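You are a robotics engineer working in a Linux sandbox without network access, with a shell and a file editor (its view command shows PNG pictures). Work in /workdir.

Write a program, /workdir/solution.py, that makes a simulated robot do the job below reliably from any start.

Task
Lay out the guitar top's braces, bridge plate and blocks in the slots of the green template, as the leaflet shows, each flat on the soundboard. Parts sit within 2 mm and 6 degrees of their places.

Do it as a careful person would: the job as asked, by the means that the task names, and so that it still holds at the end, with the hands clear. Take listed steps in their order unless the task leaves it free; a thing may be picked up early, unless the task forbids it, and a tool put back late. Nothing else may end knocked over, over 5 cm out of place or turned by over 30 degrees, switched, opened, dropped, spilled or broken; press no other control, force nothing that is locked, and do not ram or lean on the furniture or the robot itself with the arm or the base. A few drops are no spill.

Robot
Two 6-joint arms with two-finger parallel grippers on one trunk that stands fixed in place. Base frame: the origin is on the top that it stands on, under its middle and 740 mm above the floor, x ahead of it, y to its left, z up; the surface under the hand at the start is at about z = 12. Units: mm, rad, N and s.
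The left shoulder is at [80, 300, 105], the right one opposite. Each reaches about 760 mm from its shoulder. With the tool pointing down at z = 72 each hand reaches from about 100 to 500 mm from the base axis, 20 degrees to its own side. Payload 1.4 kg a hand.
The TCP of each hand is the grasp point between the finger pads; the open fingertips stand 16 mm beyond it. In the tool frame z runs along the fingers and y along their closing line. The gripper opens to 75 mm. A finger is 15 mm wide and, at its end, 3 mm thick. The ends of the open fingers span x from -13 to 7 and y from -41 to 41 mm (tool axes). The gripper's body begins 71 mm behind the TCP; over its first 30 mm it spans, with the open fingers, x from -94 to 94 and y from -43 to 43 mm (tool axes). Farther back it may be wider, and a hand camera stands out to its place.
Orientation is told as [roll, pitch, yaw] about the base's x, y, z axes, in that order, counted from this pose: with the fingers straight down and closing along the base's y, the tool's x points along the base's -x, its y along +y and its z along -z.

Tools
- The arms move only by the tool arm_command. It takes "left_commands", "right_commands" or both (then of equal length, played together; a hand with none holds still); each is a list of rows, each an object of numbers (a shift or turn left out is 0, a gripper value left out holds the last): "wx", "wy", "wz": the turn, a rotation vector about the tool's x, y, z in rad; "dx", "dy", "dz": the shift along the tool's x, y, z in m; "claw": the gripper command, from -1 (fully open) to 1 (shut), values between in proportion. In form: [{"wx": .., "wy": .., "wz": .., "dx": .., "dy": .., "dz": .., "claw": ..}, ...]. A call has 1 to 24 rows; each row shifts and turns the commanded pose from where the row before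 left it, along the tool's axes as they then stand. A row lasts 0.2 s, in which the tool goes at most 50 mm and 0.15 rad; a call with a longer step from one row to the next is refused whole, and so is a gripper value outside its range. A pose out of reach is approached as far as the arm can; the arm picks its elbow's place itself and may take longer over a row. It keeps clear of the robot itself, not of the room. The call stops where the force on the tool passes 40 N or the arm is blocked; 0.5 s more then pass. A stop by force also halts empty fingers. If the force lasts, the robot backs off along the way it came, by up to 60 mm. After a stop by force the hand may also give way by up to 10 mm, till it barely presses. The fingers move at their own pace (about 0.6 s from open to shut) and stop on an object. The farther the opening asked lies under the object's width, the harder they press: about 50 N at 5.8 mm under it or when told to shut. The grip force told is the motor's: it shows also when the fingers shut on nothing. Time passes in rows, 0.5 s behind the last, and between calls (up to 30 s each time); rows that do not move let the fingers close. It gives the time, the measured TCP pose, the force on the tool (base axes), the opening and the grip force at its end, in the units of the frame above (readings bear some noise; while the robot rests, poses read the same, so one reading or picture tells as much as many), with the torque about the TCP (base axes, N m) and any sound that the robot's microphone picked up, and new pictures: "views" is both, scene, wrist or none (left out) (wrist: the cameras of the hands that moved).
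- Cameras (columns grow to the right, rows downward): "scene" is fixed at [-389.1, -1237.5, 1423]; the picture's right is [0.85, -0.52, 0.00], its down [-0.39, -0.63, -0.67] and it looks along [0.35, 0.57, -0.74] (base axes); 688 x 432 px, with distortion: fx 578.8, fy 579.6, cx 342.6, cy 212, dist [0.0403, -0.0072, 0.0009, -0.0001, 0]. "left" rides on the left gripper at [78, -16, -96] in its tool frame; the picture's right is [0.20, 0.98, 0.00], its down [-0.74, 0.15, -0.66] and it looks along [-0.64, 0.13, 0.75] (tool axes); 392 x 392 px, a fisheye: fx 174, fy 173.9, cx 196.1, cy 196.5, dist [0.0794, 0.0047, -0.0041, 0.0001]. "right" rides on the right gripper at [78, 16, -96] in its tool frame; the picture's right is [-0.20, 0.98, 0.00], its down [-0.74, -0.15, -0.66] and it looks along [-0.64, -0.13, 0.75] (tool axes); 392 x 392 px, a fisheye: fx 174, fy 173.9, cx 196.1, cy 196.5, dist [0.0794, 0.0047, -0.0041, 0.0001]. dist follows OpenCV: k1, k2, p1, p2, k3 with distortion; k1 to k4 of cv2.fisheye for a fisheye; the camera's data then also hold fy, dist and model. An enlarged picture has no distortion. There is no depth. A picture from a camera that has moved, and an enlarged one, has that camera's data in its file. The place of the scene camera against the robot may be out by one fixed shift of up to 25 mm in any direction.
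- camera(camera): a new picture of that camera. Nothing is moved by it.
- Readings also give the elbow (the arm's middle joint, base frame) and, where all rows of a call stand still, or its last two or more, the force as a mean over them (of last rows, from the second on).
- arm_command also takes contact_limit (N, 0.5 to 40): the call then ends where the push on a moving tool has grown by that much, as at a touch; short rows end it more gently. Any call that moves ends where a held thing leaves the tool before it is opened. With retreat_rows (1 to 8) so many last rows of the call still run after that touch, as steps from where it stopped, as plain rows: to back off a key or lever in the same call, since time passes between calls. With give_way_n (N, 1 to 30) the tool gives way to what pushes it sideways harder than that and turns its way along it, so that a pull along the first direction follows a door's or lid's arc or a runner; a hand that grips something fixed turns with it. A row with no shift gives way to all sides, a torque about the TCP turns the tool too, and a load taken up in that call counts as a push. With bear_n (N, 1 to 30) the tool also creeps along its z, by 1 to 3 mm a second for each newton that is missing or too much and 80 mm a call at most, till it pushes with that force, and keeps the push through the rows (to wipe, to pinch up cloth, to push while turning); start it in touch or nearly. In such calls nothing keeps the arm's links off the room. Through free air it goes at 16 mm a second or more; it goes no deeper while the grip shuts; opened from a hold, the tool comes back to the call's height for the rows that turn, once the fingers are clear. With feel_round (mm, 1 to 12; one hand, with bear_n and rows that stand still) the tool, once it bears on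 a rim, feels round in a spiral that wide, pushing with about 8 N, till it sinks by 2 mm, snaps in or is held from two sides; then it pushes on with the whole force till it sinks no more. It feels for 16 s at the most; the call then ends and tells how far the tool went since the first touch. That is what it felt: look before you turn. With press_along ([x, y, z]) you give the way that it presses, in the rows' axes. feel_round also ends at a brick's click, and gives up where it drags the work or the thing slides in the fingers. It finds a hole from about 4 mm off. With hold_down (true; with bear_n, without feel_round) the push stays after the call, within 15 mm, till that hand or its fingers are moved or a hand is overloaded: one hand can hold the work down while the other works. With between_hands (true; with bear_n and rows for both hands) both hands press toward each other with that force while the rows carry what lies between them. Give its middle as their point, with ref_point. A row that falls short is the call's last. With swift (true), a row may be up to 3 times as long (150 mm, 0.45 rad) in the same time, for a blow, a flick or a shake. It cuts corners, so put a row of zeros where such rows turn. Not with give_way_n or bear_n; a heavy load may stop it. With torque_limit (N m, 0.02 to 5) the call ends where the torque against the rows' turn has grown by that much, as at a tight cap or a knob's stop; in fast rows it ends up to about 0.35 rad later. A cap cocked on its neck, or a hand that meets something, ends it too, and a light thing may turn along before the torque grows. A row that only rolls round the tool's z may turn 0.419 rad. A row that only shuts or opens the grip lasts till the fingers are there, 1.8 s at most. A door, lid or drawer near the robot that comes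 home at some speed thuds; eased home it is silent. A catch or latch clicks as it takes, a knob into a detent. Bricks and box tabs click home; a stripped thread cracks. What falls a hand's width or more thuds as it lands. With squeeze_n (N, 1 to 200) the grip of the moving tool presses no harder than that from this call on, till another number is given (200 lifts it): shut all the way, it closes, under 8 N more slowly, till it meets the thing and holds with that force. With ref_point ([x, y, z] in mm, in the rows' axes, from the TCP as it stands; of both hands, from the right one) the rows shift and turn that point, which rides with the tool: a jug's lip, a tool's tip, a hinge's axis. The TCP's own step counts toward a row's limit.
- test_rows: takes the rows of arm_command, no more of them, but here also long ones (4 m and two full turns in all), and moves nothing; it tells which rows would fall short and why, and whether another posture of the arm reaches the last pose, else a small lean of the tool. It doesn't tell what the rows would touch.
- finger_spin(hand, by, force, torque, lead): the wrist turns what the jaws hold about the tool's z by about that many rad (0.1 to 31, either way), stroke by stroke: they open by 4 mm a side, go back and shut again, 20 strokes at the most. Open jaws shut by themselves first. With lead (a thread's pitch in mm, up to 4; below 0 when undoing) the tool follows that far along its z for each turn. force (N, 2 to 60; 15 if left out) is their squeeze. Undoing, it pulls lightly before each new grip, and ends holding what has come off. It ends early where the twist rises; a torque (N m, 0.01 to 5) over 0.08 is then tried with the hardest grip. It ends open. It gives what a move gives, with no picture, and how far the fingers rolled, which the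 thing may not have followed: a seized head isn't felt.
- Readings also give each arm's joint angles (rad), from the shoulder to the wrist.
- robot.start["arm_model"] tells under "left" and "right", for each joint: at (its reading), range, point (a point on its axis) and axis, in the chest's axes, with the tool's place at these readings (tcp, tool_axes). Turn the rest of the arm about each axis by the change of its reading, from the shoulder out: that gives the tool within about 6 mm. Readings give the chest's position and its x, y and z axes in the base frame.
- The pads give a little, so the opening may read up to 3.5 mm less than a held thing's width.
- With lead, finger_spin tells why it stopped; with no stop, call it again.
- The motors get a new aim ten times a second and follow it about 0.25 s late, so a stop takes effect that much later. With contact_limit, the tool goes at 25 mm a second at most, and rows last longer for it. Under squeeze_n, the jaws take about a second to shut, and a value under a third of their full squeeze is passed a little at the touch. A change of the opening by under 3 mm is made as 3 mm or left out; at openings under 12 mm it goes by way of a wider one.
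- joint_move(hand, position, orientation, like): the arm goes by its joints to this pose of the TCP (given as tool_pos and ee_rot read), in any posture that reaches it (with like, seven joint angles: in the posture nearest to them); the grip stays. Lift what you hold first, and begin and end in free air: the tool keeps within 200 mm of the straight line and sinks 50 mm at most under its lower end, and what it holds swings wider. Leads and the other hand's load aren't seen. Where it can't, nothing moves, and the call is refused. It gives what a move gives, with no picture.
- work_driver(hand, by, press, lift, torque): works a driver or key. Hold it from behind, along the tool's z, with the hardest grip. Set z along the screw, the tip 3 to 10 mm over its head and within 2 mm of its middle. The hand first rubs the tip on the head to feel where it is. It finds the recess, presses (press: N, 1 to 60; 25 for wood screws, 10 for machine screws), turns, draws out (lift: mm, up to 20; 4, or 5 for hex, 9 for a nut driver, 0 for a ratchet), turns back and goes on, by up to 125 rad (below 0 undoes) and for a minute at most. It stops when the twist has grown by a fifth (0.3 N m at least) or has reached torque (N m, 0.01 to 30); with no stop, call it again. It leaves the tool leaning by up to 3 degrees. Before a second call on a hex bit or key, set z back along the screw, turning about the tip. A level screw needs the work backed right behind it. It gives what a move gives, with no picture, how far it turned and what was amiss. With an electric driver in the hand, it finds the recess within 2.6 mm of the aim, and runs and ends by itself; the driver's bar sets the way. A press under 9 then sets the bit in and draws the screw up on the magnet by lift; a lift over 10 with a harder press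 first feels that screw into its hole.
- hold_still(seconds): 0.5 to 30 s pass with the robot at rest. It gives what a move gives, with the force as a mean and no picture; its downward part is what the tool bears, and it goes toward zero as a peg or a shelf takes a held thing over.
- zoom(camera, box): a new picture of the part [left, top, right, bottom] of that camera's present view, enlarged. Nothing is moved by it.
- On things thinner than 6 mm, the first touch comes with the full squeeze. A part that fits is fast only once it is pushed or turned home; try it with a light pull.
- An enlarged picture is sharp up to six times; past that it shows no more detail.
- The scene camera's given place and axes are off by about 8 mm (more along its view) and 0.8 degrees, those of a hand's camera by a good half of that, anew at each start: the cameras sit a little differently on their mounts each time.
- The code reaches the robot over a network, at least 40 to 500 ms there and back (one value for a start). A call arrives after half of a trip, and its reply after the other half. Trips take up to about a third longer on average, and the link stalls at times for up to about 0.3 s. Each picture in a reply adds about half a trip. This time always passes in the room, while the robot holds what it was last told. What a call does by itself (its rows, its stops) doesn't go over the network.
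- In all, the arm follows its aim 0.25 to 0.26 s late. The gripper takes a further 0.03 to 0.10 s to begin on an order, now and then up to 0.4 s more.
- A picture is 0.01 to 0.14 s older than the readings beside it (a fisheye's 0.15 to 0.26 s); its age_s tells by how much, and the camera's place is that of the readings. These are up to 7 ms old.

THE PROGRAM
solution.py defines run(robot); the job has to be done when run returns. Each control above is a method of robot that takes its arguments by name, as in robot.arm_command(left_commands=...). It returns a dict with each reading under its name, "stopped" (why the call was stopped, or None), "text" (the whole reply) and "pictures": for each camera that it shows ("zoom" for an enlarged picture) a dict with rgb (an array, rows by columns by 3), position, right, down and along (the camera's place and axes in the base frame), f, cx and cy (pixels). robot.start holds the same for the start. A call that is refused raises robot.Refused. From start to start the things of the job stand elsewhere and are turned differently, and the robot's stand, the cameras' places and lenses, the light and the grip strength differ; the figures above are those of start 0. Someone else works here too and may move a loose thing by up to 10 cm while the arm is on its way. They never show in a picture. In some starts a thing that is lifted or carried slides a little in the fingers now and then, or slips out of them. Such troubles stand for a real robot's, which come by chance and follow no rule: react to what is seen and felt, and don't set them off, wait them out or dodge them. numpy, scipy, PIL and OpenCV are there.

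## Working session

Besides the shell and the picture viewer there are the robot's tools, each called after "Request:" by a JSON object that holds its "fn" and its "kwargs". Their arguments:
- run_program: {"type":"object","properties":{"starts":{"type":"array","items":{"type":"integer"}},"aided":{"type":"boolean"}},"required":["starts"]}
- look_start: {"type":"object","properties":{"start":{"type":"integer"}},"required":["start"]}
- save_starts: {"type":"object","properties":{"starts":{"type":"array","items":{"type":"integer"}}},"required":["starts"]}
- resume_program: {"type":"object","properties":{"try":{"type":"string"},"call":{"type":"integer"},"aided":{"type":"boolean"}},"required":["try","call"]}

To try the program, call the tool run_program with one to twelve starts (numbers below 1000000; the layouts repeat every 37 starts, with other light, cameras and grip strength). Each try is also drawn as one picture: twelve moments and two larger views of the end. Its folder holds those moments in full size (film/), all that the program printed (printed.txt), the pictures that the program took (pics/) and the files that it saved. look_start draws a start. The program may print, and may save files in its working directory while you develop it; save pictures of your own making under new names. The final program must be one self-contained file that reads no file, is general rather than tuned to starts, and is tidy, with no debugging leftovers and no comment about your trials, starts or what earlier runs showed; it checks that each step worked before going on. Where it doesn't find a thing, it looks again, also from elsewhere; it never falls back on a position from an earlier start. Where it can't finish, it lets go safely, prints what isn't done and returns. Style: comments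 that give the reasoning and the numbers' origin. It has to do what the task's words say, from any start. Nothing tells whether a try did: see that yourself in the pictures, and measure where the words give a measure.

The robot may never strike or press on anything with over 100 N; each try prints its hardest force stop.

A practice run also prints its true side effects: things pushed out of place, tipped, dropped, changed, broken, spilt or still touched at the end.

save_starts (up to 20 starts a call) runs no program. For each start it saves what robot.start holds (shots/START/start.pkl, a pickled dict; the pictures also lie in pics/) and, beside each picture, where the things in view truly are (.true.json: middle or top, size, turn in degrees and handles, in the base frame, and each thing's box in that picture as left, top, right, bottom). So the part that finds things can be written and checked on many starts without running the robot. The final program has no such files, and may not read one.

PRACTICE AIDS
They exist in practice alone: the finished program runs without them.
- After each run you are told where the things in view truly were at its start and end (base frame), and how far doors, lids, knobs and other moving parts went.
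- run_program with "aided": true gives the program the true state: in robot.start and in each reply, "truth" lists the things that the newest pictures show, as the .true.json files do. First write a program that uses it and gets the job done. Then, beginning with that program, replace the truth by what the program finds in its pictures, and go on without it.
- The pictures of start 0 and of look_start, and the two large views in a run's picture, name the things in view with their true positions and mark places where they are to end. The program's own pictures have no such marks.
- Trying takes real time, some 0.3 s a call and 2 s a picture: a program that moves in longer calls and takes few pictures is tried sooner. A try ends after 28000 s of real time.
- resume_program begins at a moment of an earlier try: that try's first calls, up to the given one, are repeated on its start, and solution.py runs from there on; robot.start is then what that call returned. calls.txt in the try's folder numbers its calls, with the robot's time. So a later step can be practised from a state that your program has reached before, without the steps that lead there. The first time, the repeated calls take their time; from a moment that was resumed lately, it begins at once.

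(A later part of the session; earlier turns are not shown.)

```bash
cd /workdir; wc -l src/*; cat src/10_geometry.py src/20_kit.py
```

```text
  180 src/10_geometry.py
  106 src/20_kit.py
  322 src/30_vision.py
  160 src/35_parts.py
  220 src/40_arm.py
  168 src/50_space.py
   50 src/55_grasps.py
  254 src/60_survey.py
  176 src/70_handling.py
  184 src/80_job.py
 1820 total
import contextlib
import functools
import itertools

import cv2
import numpy as np
from scipy.ndimage import distance_transform_edt, gaussian_filter1d, map_coordinates
from scipy.optimize import least_squares
from scipy.sparse.csgraph import dijkstra
from scipy.spatial import ConvexHull
from scipy.spatial.transform import Rotation

# ----------------------------------------------------------------------------------------------
# Geometry. Units are mm and rad; a pose is a 4 x 4 matrix.
# ----------------------------------------------------------------------------------------------

UP = np.array([0.0, 0.0, 1.0])
TOOL_DOWN = np.diag([-1.0, 1.0, -1.0, 1.0])  # the tool's axes at zero roll, pitch and yaw


def shift(x=0.0, y=0.0, z=0.0):
    """A translation; arrays give a stack of them."""
    pose = np.tile(np.eye(4), np.broadcast(x, y, z).shape + (1, 1))
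    pose[..., 0, 3], pose[..., 1, 3], pose[..., 2, 3] = x, y, z
    return pose


def turn(axis, angle):
    """A rotation about x, y or z (axis 0, 1, 2); an array gives a stack of them."""
    i, j = (axis + 1) % 3, (axis + 2) % 3
    pose = np.tile(np.eye(4), np.shape(angle) + (1, 1))
    pose[..., i, i] = pose[..., j, j] = np.cos(angle)
    pose[..., j, i] = np.sin(angle)
    pose[..., i, j] = -pose[..., j, i]
    return pose


def flat_pose(x, y, z, yaw):
    return shift(x, y, z) @ turn(2, yaw)


def frame(axes, origin):
    """The pose whose axes are nearest to the given columns."""
    u, _, v = np.linalg.svd(axes)
    pose = shift(*origin)
    pose[:3, :3] = u @ v
    return pose


def inverse(pose):
    return np.linalg.inv(pose)


def place(pose, points):
    return np.asarray(points, float) @ pose[:3, :3].T + pose[:3, 3]


def place_each(poses, points):
    return points @ np.swapaxes(poses[..., :3, :3], -1, -2) + poses[..., None, :3, 3]


def from_twist(twist):
    """A pose from six numbers: a shift and a rotation vector."""
    pose = np.eye(4)
    pose[:3, 3] = twist[:3]
    pose[:3, :3] = cv2.Rodrigues(np.array(twist[3:6], float))[0]
    return pose


def to_twist(pose):
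    return np.concatenate([pose[..., :3, 3], Rotation.from_matrix(pose[..., :3, :3]).as_rotvec()], -1)


def yaw_of(pose):
    return np.arctan2(pose[1, 0], pose[0, 0])


def norm(vectors):
    return np.linalg.norm(vectors, axis=-1)


def unit(vectors):
    return vectors / (norm(vectors)[..., None] + 1e-12)


def dot(a, b):
    return (a * b).sum(-1)


def wrap(angle):
    return (angle + np.pi) % (2 * np.pi) - np.pi


def grown(points, margin):
    return (points[:, None] + margin * np.vstack([np.eye(3), -np.eye(3)])).reshape(-1, 3)


def segment_distance(points, a, b):
    along = np.clip(dot(points - a, b - a) / (dot(b - a, b - a) + 1e-9), 0, 1)
    return norm(points - a - along[..., None] * (b - a))


def box_distance(points, pose, low, high):
    """Distance from a box given in the axes of a pose; below zero inside it."""
    local = place(inverse(pose), points)
    beyond = np.maximum(low - local, local - high)
    return norm(np.maximum(beyond, 0)) + np.minimum(beyond.max(-1), 0)


class Linkage:
    """Closed-form kinematics of one arm, with its lengths and ranges from the robot's arm_model.

    The six angles are: azimuth, three bends in the arm's upright plane, the hand's sideways
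    lean and its spin. The last two axes meet in one point, the wrist, which lies in that plane.
    """

    def __init__(self, model, chest):
        real = [i for i, (low, high) in enumerate(model["range"]) if high > low]
        points = place(chest, model["point"])[real]
        axes = np.array(model["axis"])[real] @ chest[:3, :3].T
        tool = chest @ frame(np.transpose(model["tool_axes"]), model["tcp"])
        wrist = points[5] + axes[5] * dot(points[4] - points[5], axes[5])
        self.foot = np.array([*points[0, :2], 0.0])
        self.shoulder = shift(norm(points[1, :2] - points[0, :2]), 0, points[1, 2])
        self.lengths = norm(np.diff([*points[1:4], wrist], axis=0))
        self.wrist_in_tool = place(inverse(tool), wrist)
        angles = self.solve(tool)
        sense = np.sign(dot(self.jacobian(angles)[3:].T, axes))
        spans = np.array(model["range"])[real] - np.array(model["at"])[real, None]
        self.low, self.high = np.sort(angles[:, None] + sense[:, None] * spans).T
        self.low[2] = 0.3  # a nearly straight elbow steers badly

    def frames(self, q):
        """The frames at the foot, shoulder, elbow, forearm's end, wrist and TCP."""
        q = np.asarray(q, float)
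        foot = shift(*self.foot) @ turn(2, q[..., 0])
        shoulder = foot @ self.shoulder @ turn(1, q[..., 1])
        elbow = shoulder @ shift(z=self.lengths[0]) @ turn(1, q[..., 2])
        forearm = elbow @ shift(z=self.lengths[1]) @ turn(1, q[..., 3] - np.pi)
        wrist = forearm @ shift(z=-self.lengths[2]) @ turn(0, q[..., 4])
        tool = wrist @ turn(2, q[..., 5]) @ TOOL_DOWN @ shift(*-self.wrist_in_tool)
        return foot, shoulder, elbow, forearm, wrist, tool

    def tool(self, q):
        return self.frames(q)[-1]

    def jacobian(self, q):
        """Shift of the TCP and turn of the tool (base axes) for each joint's turn."""
        frames = self.frames(q)
        columns = []
        for link, axis in ((0, 2), (1, 1), (2, 1), (3, 1), (4, 0), (4, 2)):
            direction = frames[link][:3, axis]
            columns.append([*np.cross(direction, frames[-1][:3, 3] - frames[link][:3, 3]), *direction])
        return np.transpose(columns)

    def solve(self, tool):
        """Joint angles for tool poses; for those out of reach the elbow comes out straight."""
        wrist = tool[..., :3, 3] + tool[..., :3, :3] @ self.wrist_in_tool - self.foot
        azimuth = np.arctan2(wrist[..., 1], wrist[..., 0])
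        hand = turn(2, -azimuth) @ tool @ TOOL_DOWN
        pitch = np.arctan2(hand[..., 0, 2], hand[..., 2, 2])
        lean = -np.arcsin(np.clip(hand[..., 1, 2], -1, 1))
        spin = np.arctan2(hand[..., 1, 0], hand[..., 1, 1])
        upper, fore, last = self.lengths
        out = norm(wrist[..., :2]) + last * np.sin(pitch) - self.shoulder[0, 3]
        up = wrist[..., 2] + last * np.cos(pitch) - self.shoulder[2, 3]
        cosine = (out ** 2 + up ** 2 - upper ** 2 - fore ** 2) / (2 * upper * fore)
        elbow = np.arccos(np.clip(cosine, -1, 1))
        shoulder = np.arctan2(out, up) - np.arctan2(fore * np.sin(elbow), upper + fore * np.cos(elbow))
        return np.stack([azimuth, shoulder, elbow, np.pi + pitch - shoulder - elbow, lean, spin], -1)

    def sag(self, q):
        """How far the joints give, unread, under the hand's weight: in proportion to its lever."""
        upper, fore, last = np.moveaxis(np.sin(np.cumsum(q[..., 1:4], -1)) * (self.lengths + (0, 0, 56)), -1, 0)
        levers = [0 * last, upper + fore + last, fore + last, last, -56 * np.sin(q[..., 4]), 0 * last]
        return np.stack(levers, -1) * [0, 3e-5, 3e-5, 8e-5, 24e-5, 0]  # rad per mm, measured with the cameras

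    def room(self, q):
        """The angle left to the nearest limit."""
        return np.minimum(q - self.low, self.high - q).min(-1)


# ----------------------------------------------------------------------------------------------
# The kit, measured in enlarged pictures of the parts and the template.
# A part's frame lies in the middle of its underside: x along it, y across it (the way it is
# gripped), z up. The template's frame lies on its upper face where the two long slots cross,
# with x toward the end block.
# ----------------------------------------------------------------------------------------------

TEMPLATE_HEIGHT = 19.0  # upper face over the bench
SLOT_DEPTH = 4.0
BOARD_HEIGHT = 12.0  # of the work board under the soundboard
BOARD = (np.array([-190.0, -159.0, -TEMPLATE_HEIGHT]), np.array([230.0, 159.0, 0.0]))  # with all on it
SOUND_HOLE = (-64.0, 35.0)  # x of its middle, radius
HALF_OUTLINE = np.array([
    (-183.1, 0.0), (-182.5, 24.0), (-181.0, 43.0), (-178.7, 58.5), (-176.1, 69.8), (-171.6, 80.4),
    (-164.6, 90.8), (-155.6, 99.9), (-145.4, 107.4), (-135.2, 112.4), (-123.1, 115.6), (-110.5, 116.1),
    (-98.0, 114.4), (-86.6, 112.0), (-75.5, 108.8), (-65.8, 105.1), (-56.2, 100.5), (-47.0, 97.9),
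    (-37.5, 97.1), (-29.5, 98.2), (-20.5, 101.3), (-12.2, 104.9), (-3.4, 109.3), (5.5, 114.4),
    (14.0, 119.9), (23.6, 125.4), (35.4, 131.4), (45.4, 136.0), (57.3, 140.8), (68.5, 144.4),
    (81.1, 147.5), (93.0, 149.6), (105.7, 150.9), (119.4, 150.9), (131.4, 149.7), (143.3, 147.3),
    (156.3, 143.4), (167.8, 137.8), (178.5, 130.0), (188.2, 120.4), (197.0, 108.8), (203.9, 97.4),
    (210.0, 84.4), (214.8, 70.5), (218.2, 55.6), (220.5, 41.0), (222.1, 25.2), (222.9, 10.0), (223.0, 0.0)])
OUTLINE = np.vstack([HALF_OUTLINE, HALF_OUTLINE[-2:0:-1] * [1, -1]])
NOTCH_X = -40.0  # both cross braces are notched 100 mm from their end at the sound hole
STAND_HEIGHT = 7.0  # of the stands on which the thin parts are served
LOW_THINGS = 32.0  # the height of everything on the bench but the blocks and the leaflets
TOE_HEIGHT = 5.4  # of a tapered part at its ends
EDGE_ROUNDING = 0.7


class Shape:
    """A wooden part, taken as convex. A tapered one's top slopes down toward both ends."""

    def __init__(self, name, size, wood, tapered=False, notch=None, footprint=None, play=(0.6, 0.4)):
        self.name, self.wood, self.notch = name, wood, notch
        self.size = np.array(size, float)
        self.length, self.width, self.height = self.size
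        self.taper = min(0.3 * self.length, 55.0) if tapered else 0.0  # the length of a slope
        self.play = np.array(play)  # room in its slot at each end and each side
        self.thin = self.height < 8  # little of it stands out of the slot
        self.reversible = notch is None and footprint is None
        if footprint is None:
            footprint = np.array([(1, 1), (-1, 1), (-1, -1), (1, -1)]) * self.size[:2] / 2
        self.footprint = np.array(footprint, float)
        levels = [(0, 0), (0, TOE_HEIGHT), (self.taper, self.height)] if tapered else [(0, 0), (0, self.height)]
        self.corners = np.array([(x - np.sign(x) * inset, y, z) for inset, z in levels for x, y in self.footprint])
        self.middle = np.array([0, 0, self.height / 2])
        spine = np.linspace(-self.length / 2, self.length / 2, int(self.length / 20) + 2)[1:-1]
        self.outline = np.vstack([self.corners, np.outer(spine, (1, 0, 0))])  # for clearance checks
        hull = ConvexHull(self.corners)
        self.planes = np.unique(hull.equations.round(6), axis=0)
        # Points along all edges, each with the edge's direction and the normals of its two faces.
        on_plane = np.abs(self.corners @ self.planes[:, :3].T + self.planes[:, 3]) < 1e-2
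        samples = []
        for i, j in itertools.combinations(range(len(self.corners)), 2):
            faces = self.planes[on_plane[i] & on_plane[j], :3]
            if len(faces) == 2:
                span = self.corners[j] - self.corners[i]
                count = int(np.clip(np.sqrt(4 * norm(span)), 2, norm(span) / 1.2))
                for along in np.linspace(1.2, norm(span) - 1.2, count):
                    samples.append([self.corners[i] + unit(span) * along, unit(span), *faces])
        self.edge_points, self.edge_ways, self.faces_a, self.faces_b = np.transpose(samples, (1, 0, 2))

    def distance(self, points):
        """About how far points (in the part's frame) lie outside it; never too much."""
        return (points @ self.planes[:, :3].T + self.planes[:, 3]).max(-1)


FLAT_BRACE = Shape("flat brace", (140, 15, 6.5), "pale")
BRIDGE_PLATE = Shape("bridge plate", (112, 34, 4), "red", play=(0.5, 0.5),
                     footprint=[(56, -17), (56, -11), (28, 17), (-28, 17), (-56, -11), (-56, -17)])
LOWER_CROSS = Shape("lower cross brace", (280, 8, 16), "pale", tapered=True, notch="up")
UPPER_CROSS = Shape("upper cross brace", (280, 8, 16), "pale", tapered=True, notch="down")
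LONG_FINGER = Shape("long finger brace", (58, 7, 12), "pale", tapered=True)
SHORT_FINGER = Shape("short finger brace", (40, 7, 12), "pale", tapered=True)
LONG_TONE = Shape("long tone bar", (170, 7, 14), "pale", tapered=True)
SHORT_TONE = Shape("short tone bar", (130, 7, 14), "pale", tapered=True)
TRANSVERSE = Shape("transverse bar", (190, 12, 16), "pale", tapered=True)
NECK_BLOCK = Shape("neck block", (56, 26, 58), "red", play=(0.4, 0.6))
END_BLOCK = Shape("end block", (56, 15, 66), "red", play=(0.4, 0.6))
SPACER = Shape("maple spacer", (60, 5, 9), "pale")  # of another kit, but easily taken for a finger brace


class Slot:
    def __init__(self, shape, turned, x, y, yaw):
        """A slot at (x, y, yaw in degrees) in the template's axes turned by so many degrees."""
        self.shape = shape
        self.seat = turn(2, np.radians(turned)) @ flat_pose(x, y, -SLOT_DEPTH, np.radians(yaw))
        self.seats = [self.seat, self.seat @ turn(2, np.pi)] if shape.reversible else [self.seat]
        rim = shape.footprint * (1 + 2 * shape.play / shape.size[:2])
        self.rim = place(self.seat, np.c_[rim, np.zeros(len(rim))])[:, :2]


# In the order of the leaflet's steps 2 to 8.
SLOTS = [
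    Slot(FLAT_BRACE, 0, -137, 0, 90), Slot(BRIDGE_PLATE, 0, 59, 0, 90),
    Slot(LOWER_CROSS, 45, 40, 0, 0),
    Slot(UPPER_CROSS, -45, 40, 0, 0),
    Slot(LONG_FINGER, 45, 84, 38, 90), Slot(SHORT_FINGER, 45, 130, 29, 90),
    Slot(LONG_FINGER, -45, 84, -38, 90), Slot(SHORT_FINGER, -45, 130, -29, 90),
    Slot(LONG_TONE, 0, 125, -12, -70), Slot(SHORT_TONE, 0, 152, 30, -70),
    Slot(TRANSVERSE, 0, -114, 0, 90),
    Slot(NECK_BLOCK, 0, -163, 0, 90), Slot(END_BLOCK, 0, 208, 0, 90),
]
SHAPES = list(dict.fromkeys(slot.shape for slot in SLOTS))
```

```bash
cd /workdir; cat src/70_handling.py
```

```text
# ----------------------------------------------------------------------------------------------
# Taking a part up, laying it down and seating it
# ----------------------------------------------------------------------------------------------

CARRY_HEIGHT = 46.0  # of a carried part's underside: clear of the low things and the seated braces


def raised(tool, rise):
    """Tool poses drawn back along the fingers till they are so much higher."""
    return tool @ shift(z=rise / tool[..., 2, 2])


def lifted(pose):
    """A part's poses at the carrying height over the given ones."""
    return shift(z=np.maximum(CARRY_HEIGHT - pose[..., 2, 3], 15)) @ pose


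def squared(grip):
    """A part's pose in the tool's frame once flat pads have centred it and turned it straight."""
    across = np.array([0, np.sign(grip[1, 1]), 0])
    along = unit(grip[:3, 0] * [1, 0, 1])
    return frame(np.transpose([along, across, np.cross(along, across)]), grip[:3, 3] * [1, 0, 1])


def offsets(shape, seat, pose):
    """How far a part's corners lie from where they would in a seat, along the seat's axes."""
    return place(inverse(seat) @ pose, shape.corners) - shape.corners


def insertion(shape, end, side):
    """The poses, in its seat's frame, at which a part is aimed to work it into its slot."""
    x, y, z, roll, pitch = np.transpose([
        (-3.5, -2, 6, 1, 1), (-3.5, -2, 1.5, 1, 1), (-3.5, 8, -0.5, 1, 1),
        (-3.5, 1.5, 0, 0.7, 1), (8, 1.5, 1, 0.5, 1),
        (4, 1, -1, 0.5, 0), (0, 0, -3, 0, 0)])
    corner = shift(end * shape.length / 2, side * shape.width / 2)
    tilt = turn(0, -side * roll * min(0.2, 1.8 / shape.width)) @ turn(1, end * pitch * (13 if shape.length > 100 else 6) / shape.length)
    return corner @ shift(end * x, side * y, z) @ tilt @ inverse(corner)


class Handler(Survey):
    def view_part(self, arm, part, doubt):
        """An enlarged view of what shows of a part that may lie `doubt` mm off."""
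        points = place(part.pose, part.shape.edge_points)
        points = points[View(arm.first_picture, arm).shows(points)]
        if len(points) < 10:
            raise Setback(f"the {part.shape.name} is out of sight")
        return arm.zoom(grown(points, doubt))

    def track(self, views, part, spread):
        """Fit a part anew, near where it was."""
        outline, spread = Silhouette(part.shape, self.solids(part)), np.array(spread)
        fit = fit_edges(outline, views, part.pose, (4, 2.5, 1.5, 1, 0.6), spread)
        if fit.share < 0.85:
            starts = np.array([part.pose @ from_twist(twist) for twist in self.random.normal(size=(400, 6)) * spread])
            start = outline.search(views[-1], wood_masks(views[-1])[part.shape.wood], starts, spread / 2, self.random)
            fit = min(fit, fit_edges(outline, views, start, (3, 1.5, 1, 0.6), spread, part.pose), key=lambda f: f.error)
        keep('track', views[-1], part.shape, part.pose, fit, outline.solids)  #DEV
        log('track', part.shape.name, fit.share, fit.count, tw(inverse(part.pose) @ fit.pose).round(1), 'z', fit.pose[2, 3])  #DEV
        if fit.share < 0.6:
            raise Setback(f"the {part.shape.name} is not where it was")
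        part.pose = fit.pose

    def track_held(self, arm, view, spread):
        self.track([view], arm.part, spread)
        arm.grip = inverse(arm.tool) @ arm.part.pose

    def floor_under(self, point):
        """The height of the bench, the work board or the template under a point."""
        template = self.calibration.template_pose
        if cv2.pointPolygonTest(OUTLINE.astype(np.float32), place(inverse(template), point)[:2].tolist(), True) > -5:
            return template[2, 3]
        return BOARD_HEIGHT if self.distance_to_board(point) < 0 else 0.0

    def pick(self, arm, part, grasp):
        shape = part.shape
        arm.open_to(grasp.opening)
        self.travel(arm, arm.solve(raised(part.pose @ grasp.tool, CARRY_HEIGHT)))
        arm.settle()
        under = place(part.pose, place(grasp.tool, (0, 0, FINGERTIP_Z)) * [1, 0, 0])
        floor = self.floor_under(under)
        rest = under[2] - floor if floor or under[2] > 12 else 0.0
        self.track([self.view_part(arm, part, 12)], part, (5, 5, 1.5, 0.01, 0.01, 0.03))
        arm.glide(raised(part.pose @ grasp.tool, shape.height - grasp.tips + 3), rest=3)
        self.track([self.view_part(arm, part, 6)], part, (1, 1, 1, 0.005, 0.005, 0.02))
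        if shape.height < LOW_THINGS and rest < 3:
            # The pictures tell heights poorly, so the fingertips feel for what the part lies on.
            touching = shift(z=-grasp.tips - rest) @ part.pose @ grasp.tool
            if arm.lower(shift(z=4) @ touching, 10 if grasp.square else 7):
                log('floor at', (arm.tool - touching)[2, 3], 'part', part.pose[2, 3])  #DEV
                part.pose = shift(z=(arm.tool - touching)[2, 3] + 0.3) @ part.pose
        tool = shift(z=max(0.7 - grasp.tips - rest, 0)) @ part.pose @ grasp.tool
        arm.glide(tool)
        arm.open_to(0)
        log('shut', arm.opening, tw(inverse(tool) @ arm.tool).round(1), DEV.reply[arm.side + '_grip_force'])  #DEV
        if not -3.6 < arm.opening - shape.width < (1.5 if grasp.square else 6):
            raise Setback(f"the fingers missed the {shape.name}")
        arm.part, arm.grip = part, squared(inverse(arm.tool) @ part.pose) if grasp.square else grasp.grip
        part.laid = False
        arm.lift(lifted(arm.tool @ arm.grip) @ inverse(arm.grip) if grasp.square else raised(arm.tool, CARRY_HEIGHT))
        self.track_held(arm, self.view_part(arm, part, 10), (2, 0.2, 0.3, 0.003, 0.01, 0.005) if grasp.square else (5, 1, 2, 0.2, 0.1, 0.05))

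    def let_go(self, arm):
        arm.glide(arm.tool)  # takes the strain out of the arm, which would else jump as the fingers open
        arm.part = arm.grip = None
        arm.open_to(arm.opening + 8)
        arm.lift(raised(arm.tool, 35))

    def lay_down(self, arm, spot):
        part = arm.part
        self.travel(arm, arm.solve(lifted(spot) @ inverse(arm.grip)))
        arm.settle()
        touched = arm.lower(shift(z=6) @ spot @ inverse(arm.grip), 14)
        log('laid', touched, pp(inverse(spot) @ part.pose))  #DEV
        if not touched or part.pose[2, 3] > 9:
            raise Setback(f"the {part.shape.name} did not come down on the bench")
        self.let_go(arm)
        part.pose, part.laid = flat_pose(*part.pose[:3, 3] * [1, 1, 0.5], yaw_of(part.pose)), True

    def sight_seat(self, arm, seat):
        """See the held part and the template from one place. Gives the seat, told in the template's frame, as seen."""
        views = [arm.look(), self.view_part(arm, arm.part, 15)]
        self.track_held(arm, views[1], (3, 0.2, 0.5, 0.01, 0.02, 0.005))
        return self.sight_template(views) @ seat

    def insert(self, arm, seat, end, side):
        shape = arm.part.shape
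        tools = seat @ insertion(shape, end, side) @ inverse(arm.grip)
        c = np.array([(1, 1, 0), (-1, 1, 0)]) * shape.size / 2 * (end, side, 1)  #DEV
        def show(tag): log(tag, ((place(inverse(seat) @ arm.tool @ arm.grip, c) - c) * (end, side, 1)).round(1), 'F', (arm.force @ seat[:3, :3] * (end, side, 1)).round())  #DEV
        arm.glide(tools[0], pace=6)
        arm.glide(*tools[1:3], pace=2)
        show('side')  #DEV
        arm.glide(*tools[3:5], pace=2)
        show('end')  #DEV
        arm.glide(*tools[5:], pace=1.5)
        show('home')  #DEV

    def seat_part(self, arm, seat):
        """Carry the held part to a seat, told in the template's frame, and leave it there."""
        part = arm.part
        hover = shift(z=24 if part.shape is UPPER_CROSS else 12)
        self.travel(arm, arm.solve(lifted(self.calibration.template_pose @ seat) @ inverse(arm.grip)))
        seen = self.calibration.template_pose @ seat
        for attempt in range(5):
            arm.glide(hover @ seen @ inverse(arm.grip), pace=8)
            arm.settle()
            seen = self.sight_seat(arm, seat)
            self.insert(arm, seen, np.sign(arm.grip[0, 0]) * (1 if part.shape.length > 100 else -1) * (-1) ** attempt, -1)
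            seen = self.sight_seat(arm, seat)
            off = offsets(part.shape, seen, part.pose)
            log('OFF', part.shape.name, off[[0, 2]].round(1))  #DEV
            if abs(off[:4, 1]).max() < 1.2 and off[:, 2].mean() < (3.2 if part.shape is BRIDGE_PLATE else 2.5):
                self.let_go(arm)
                part.pose = self.calibration.template_pose @ seat
                return
        raise Setback(f"the {part.shape.name} does not go into its slot")

    def inspect(self, part, seat):
        """Look at a part from aslant, and from other sides if it seems amiss. Tells whether it sits in the seat."""
        template, views = self.calibration.template_pose, []
        ends = place(template @ seat, np.outer((-0.5, 0.5), (part.shape.length, 0, 0)))
        for slant, lengthwise in ((0.8, 0.5), (-0.5, 0.5), (0, 0)):
            with contextlib.suppress(Setback):
                arm = self.look_with_either(part.corners, 170 + 0.3 * part.shape.length, self.side_view(*ends, slant, lengthwise))
                view = arm.zoom(grown(part.corners, 25))
                view.move(template @ inverse(self.sight_template([arm.look(), view])))
                views.append(view)
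                self.track(views, part, (0.4, 0.3, 2, 0.1, 0.05, 0.005) if len(views) == 1 else (3, 3, 3, 0.2, 0.1, 0.03))
                off = abs(offsets(part.shape, template @ seat, part.pose)).max(0)
                log('INSPECT', part.shape.name, off.round(1))  #DEV
                if (off < 1.5).all():
                    return True
        return False
```

```bash
cd /workdir; cat src/80_job.py src/55_grasps.py
```

```text
# ----------------------------------------------------------------------------------------------
# The job
# ----------------------------------------------------------------------------------------------

class Job(Handler):
    RELAY_COST = 3.0  # laying a part down and taking it anew, in the units of a grasp's cost

    def feasible(self, arm, tools, opening, part):
        """Which stacks of tool poses (poses by ways) the arm can take without meeting anything."""
        postures = arm.solve(tools)
        good = (arm.linkage.room(postures) > 0.06).all(0)
        for posture in postures:
            if good.any():
                good[good] = self.space.clearance(arm, posture[good], opening, part, floor=-5) > 2
        return good

    def can_take(self, arm, part, pose, grasps):
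        tools = pose @ grasps.tool
        away = np.where(grasps.square[:, None, None], lifted(pose) @ grasps.tool, tools)
        return self.feasible(arm, np.array([raised(tools, CARRY_HEIGHT), tools, away]), part.shape.width + 14, part)

    def can_put(self, arm, part, pose, grips):
        return self.feasible(arm, np.array([pose, lifted(pose)])[:, None] @ inverse(grips), part.shape.width + 8, part)

    def ways_to_seat(self, part, slot):
        """For each arm and each way round that the part may lie: the grasps with which it can be seated."""
        grasps, ways = grasps_of(part.shape, True), []
        tools = np.vstack([insertion(part.shape, end, -1) for end in (1, -1)])[:, None] @ grasps.tool
        for arm, seat in itertools.product(self.arms, slot.seats):
            pose = self.calibration.template_pose @ seat
            reached = grasps[(arm.linkage.room(arm.solve(pose @ tools)) > 0.04).all(0)]
            ways.append((arm, seat, reached[self.can_put(arm, part, pose, reached.grip)]))
        return ways

    def best_way(self, part, pose, ways):
        """The cost, arm, seat and grasp of the best of the ways that begin with the part in this pose."""
        return min(((grasp.cost, arm, seat, grasp) for arm, seat, grasps in ways
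                    for grasp in grasps[self.can_take(arm, part, pose, grasps)][:1]),
                   key=lambda way: way[0], default=(np.inf, None, None, None))

    def free_spots(self, part):
        """Poses for a part on bare bench, and a cost for how tight it is there."""
        cells, shape = self.space.cells, part.shape
        vacated = (part.lowest < 4) & (shape.distance(place(inverse(part.pose), cells + 3 * UP)) < 18)
        room = np.minimum.reduce([distance_transform_edt(self.bare | vacated, Space.CELL) - Space.CELL / 2, self.distance_to_board(cells),
                                  self.space.distance_to_parts(cells, part), self.space.distance_to_base(cells) - 10])
        near = np.min([norm(cells - arm.linkage.foot) for arm in self.arms], 0) < 560
        middles = self.random.permutation(cells[(room > shape.width / 2 + 12) & near])[:1200]
        yaws = np.arange(36) * np.pi / 18 + self.random.uniform(0, 1, (len(middles), 1))
        spots = flat_pose(middles[:, :1], middles[:, 1:2], 0, yaws).reshape(-1, 4, 4)
        index = (place_each(spots, shape.outline) - Space.CORNER)[..., :2] / Space.CELL
        margins = map_coordinates(room, np.moveaxis(index, -1, 0), order=1).min(1)
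        chosen = self.random.permutation(np.flatnonzero(margins > 12))[:2500]
        return spots[chosen], (np.maximum(30 - margins[chosen], 0) / 10) ** 2

    def plan_relay(self, part, ways, holds):
        """Where to lay a part so that it can be seated from there, or at least lies handier.

        `holds` are the arms with the grasps that they can take it by. Gives cost, arm, grasp and spot.
        """
        spots, tightness = self.free_spots(part)

        def cheapest(arm, grasps):
            grasps = grasps[np.unique(np.geomspace(1, len(grasps), 40).round().astype(int)) - 1]
            reached = arm.linkage.room(arm.solve(lifted(spots)[:, None] @ inverse(grasps.grip))) > 0.2
            return np.where(reached.any(1), grasps.cost[reached.argmax(1)], np.inf), grasps[reached.argmax(1)]

        onward = 100 + np.max([norm(spots[:, :3, 3] - arm.linkage.foot) for arm in self.arms], 0) / 20
        for arm, _, grasps in ways:
            if len(grasps):
                onward = np.minimum(onward, cheapest(arm, grasps)[0])
        onward += tightness + norm(spots[:, :3, 3] - part.middle) / 500 + self.RELAY_COST
        plans = [(cost / 2 + rest, arm, grasp, spot) for arm, grasps in holds if len(grasps)
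                 for cost, grasp, rest, spot in zip(*cheapest(arm, grasps), onward, spots) if cost < np.inf]
        plans.sort(key=lambda plan: plan[0])
        fallback = (np.inf, None, None, None)
        for cost, arm, grasp, spot in plans[:20] + plans[20:400:5]:
            if self.can_put(arm, part, spot, grasp.grip[None])[0]:
                if self.best_way(part, spot, ways)[0] < cost:
                    return cost, arm, grasp, spot
                fallback = min(fallback, (cost + 100, arm, grasp, spot), key=lambda plan: plan[0])
        return fallback

    def plan(self, part, slot):
        """The next carry toward the slot: arm, grasp, and either the seat or a spot on the bench."""
        ways, fine = self.ways_to_seat(part, slot), part.laid or not part.shape.thin
        cost, arm, seat, grasp = self.best_way(part, part.pose, ways if fine else [])
        if cost > self.RELAY_COST + 1:
            for square in (True, False)[not fine:]:
                grasps = grasps_of(part.shape, square)
                relay = self.plan_relay(part, ways, [(arm, grasps[self.can_take(arm, part, part.pose, grasps)]) for arm in self.arms])
                if relay[0] < cost:
                    log('plan relay', part.shape.name, cost, relay[0], relay[1].side, square, relay[2].cost, pp(relay[3]))  #DEV
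                    return relay[1], relay[2], None, relay[3]
                if arm is not None:
                    break
        if arm is None:
            raise Setback(f"no way to take the {part.shape.name}")
        log('plan direct', part.shape.name, cost, arm.side, pp(grasp.grip))  #DEV
        return arm, grasp, seat, None

    def advance(self, part, slot):
        """Carry a part once: into its slot if that can be done, else to a better place on the bench."""
        for _ in range(4):
            arm, grasp, seat, spot = self.plan(part, slot)
            if seat is not None or self.is_free(part, spot):
                break
        else:
            raise Setback(f"no room to lay the {part.shape.name} down")
        self.pick(arm, part, grasp)
        if seat is None:
            self.lay_down(arm, spot)
        else:
            self.seat_part(arm, seat)
            part.slot = slot if self.inspect(part, seat) else None

    def is_free(self, part, spot):
        """Look whether a spot is still bare."""
        cells = self.space.cells
        covered = self.bare & (part.shape.distance(place(inverse(spot), cells)) < 3)
        self.take_in(self.look_with_either(place(spot, part.shape.corners), 230).look())
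        return self.bare[covered].all()

    def lose(self, part):
        """Forget a part and what was seen of the bench round it."""
        self.parts.remove(part)
        self.seen_from[norm(self.space.cells - part.middle * [1, 1, 0]) < 130] = np.inf
        self.examined = [patch for patch in self.examined if norm(patch.middle - part.middle) > 200]
        self.patches = []

    def free_hands(self):
        """After a setback: lay down what is still held, and lift the hands."""
        for arm in self.arms:
            if arm.part is not None and arm.opening < arm.part.shape.width - 4:
                arm.part = arm.grip = None
            if arm.part is not None:
                part, held = arm.part, np.rec.array([(np.eye(4), arm.grip, 0, 0, 0, False)], GRASP)
                arm.lift(lifted(part.pose) @ inverse(arm.grip))
                spot = self.plan_relay(part, [], [(arm, held)])[3]
                if spot is None:
                    raise Setback(f"no room to lay the {part.shape.name} down")
                self.lay_down(arm, spot)
            elif arm.tool[2, 3] < 75:
                self.let_go(arm)

    def fill(self, slot):
        near = None
        for _ in range(8):
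            loose = [part for part in self.parts if part.shape is slot.shape and part.slot is None]
            part = min(loose, key=lambda part: norm((self.calibration.template_pose @ slot.seat - part.pose)[:3, 3]), default=None)
            try:
                log('=====', SLOTS.index(slot), slot.shape.name)  #DEV
                self.free_hands()
                if slot.shape in self.missing():
                    self.search(near)
                    continue
                self.arms[0].send([self.arms[0].aim]); checkpoint(self)  #DEV
                self.advance(part, slot)
                if part.slot is slot:
                    return
            except Setback as setback:
                log('SETBACK', setback)  #DEV
                if part in self.parts and all(arm.part is not part or arm.opening < part.shape.width - 4 for arm in self.arms):
                    near = part.middle
                    self.lose(part)

    def open_slots(self):
        return [slot for slot in SLOTS if all(part.slot is not slot for part in self.parts)]


def run(robot):
    job = restore(robot)[0]  #DEV
    if job is None:  #DEV
        job = Job(robot)
        job.begin()
        job.search()
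        compare(job.parts)  #DEV
    for slot in job.open_slots():
        job.fill(slot)
    for arm in job.arms:
        job.park(arm)
    print("Not done:", [slot.shape.name for slot in job.open_slots()])


# ----------------------------------------------------------------------------------------------
# Grasps
# ----------------------------------------------------------------------------------------------

GRASP = np.dtype([("tool", float, (4, 4)),  # the tool's pose in the part's frame before the fingers shut
                  ("grip", float, (4, 4)),  # the part's pose in the tool's frame after that
                  ("opening", float), ("tips", float),  # the fingertips' height over the part's underside
                  ("cost", float), ("square", bool)])


@functools.cache
def grasps_of(shape, square):
    """Ways to take a part across its width, best first.

    A square grasp meets both sides flat and leaves free what goes into the slot. The others reach
    farther: the hand rolls over the part or stands askew to it, and the squeeze turns it straight.
    """
    thin, tall = shape.thin, shape.height > LOW_THINGS
    span = max(0, shape.length / 2 - 30) * (0.6 if square else 0.8)
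    pitches = np.arange(-8, 9, 4) if square and thin else np.arange(-20, 56, 5)
    rolls = [0] if square else [-6, 0, 6] if thin else np.arange(-40, 41, 8)
    skews = [0] if square or shape.width > 15 else np.arange(-50, 51, 10)
    flip, offset, pitch, roll, skew = (values.ravel() for values in np.meshgrid(
        (0, np.pi), np.unique(np.linspace(-span, span, 13 if square else 5)), *map(np.radians, (pitches, rolls, skews))))
    tips = shape.height - 25 if tall else min(shape.height / 2, 6.5) if square else 0.0
    overlap = shape.height - tips - 3
    gap = (shape.width * np.cos(roll) + overlap * abs(np.sin(roll))) / np.cos(skew) + 2 * overlap * abs(np.tan(skew))
    opening = gap + np.where((roll == 0) | tall, 13, 6)
    # The middle between the fingertips lies over the lowest corner of a tip by this much:
    height = tips + 6 * abs(np.sin(pitch)) * np.cos(roll) + (not tall) * (opening / 2 + 3) * abs(np.sin(roll))
    over = shape.height - height
    hand = TOOL_DOWN @ turn(1, -pitch) @ shift(-np.mean(FINGERTIP_X), 0, -FINGERTIP_Z)
    depth = over * np.cos(roll) - (shape.width - over * abs(np.tan(roll))) / 2 * abs(np.sin(roll))
    grasps = np.recarray(len(flip), GRASP)
    grasps.tool = turn(2, flip) @ shift(offset) @ turn(2, skew) @ shift(0, over / 2 * np.tan(roll), height) @ turn(0, roll) @ hand
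    grasps.grip = inverse(turn(2, flip) @ shift(offset, 0, shape.height - depth) @ hand)
    grasps.opening, grasps.tips, grasps.square = opening, tips, square
    # The camera should see the end that points its way; its view ends 0.36 rad off the tool's z.
    end = place_each(grasps.grip @ turn(2, flip), np.array([[-shape.length / 2, 0, 0]]))[:, 0] - (78, 0, -96)
    unseen = np.maximum(np.arctan2(end[:, 0], end[:, 2]) - 0.33, 0)
    grasps.cost = (3 * pitch ** 2 + (offset / 50) ** 2 + 30 * square * unseen
                   + 150 / min(shape.height - 6, 16) * roll ** 2 + shape.length / 15 * skew ** 2)
    along = offset * np.cos(flip)
    top = np.interp(shape.length / 2 - abs(along), (0, shape.taper + 1e-6), (TOE_HEIGHT, shape.height))
    usable = (opening < 70) & (depth + 4 * abs(np.sin(pitch)) - shape.height + top > (1.5 if thin else 3.5))
    if shape.notch:
        usable &= abs(along - NOTCH_X) > 17
    return grasps[usable][np.argsort(grasps.cost[usable], kind="stable")]
```

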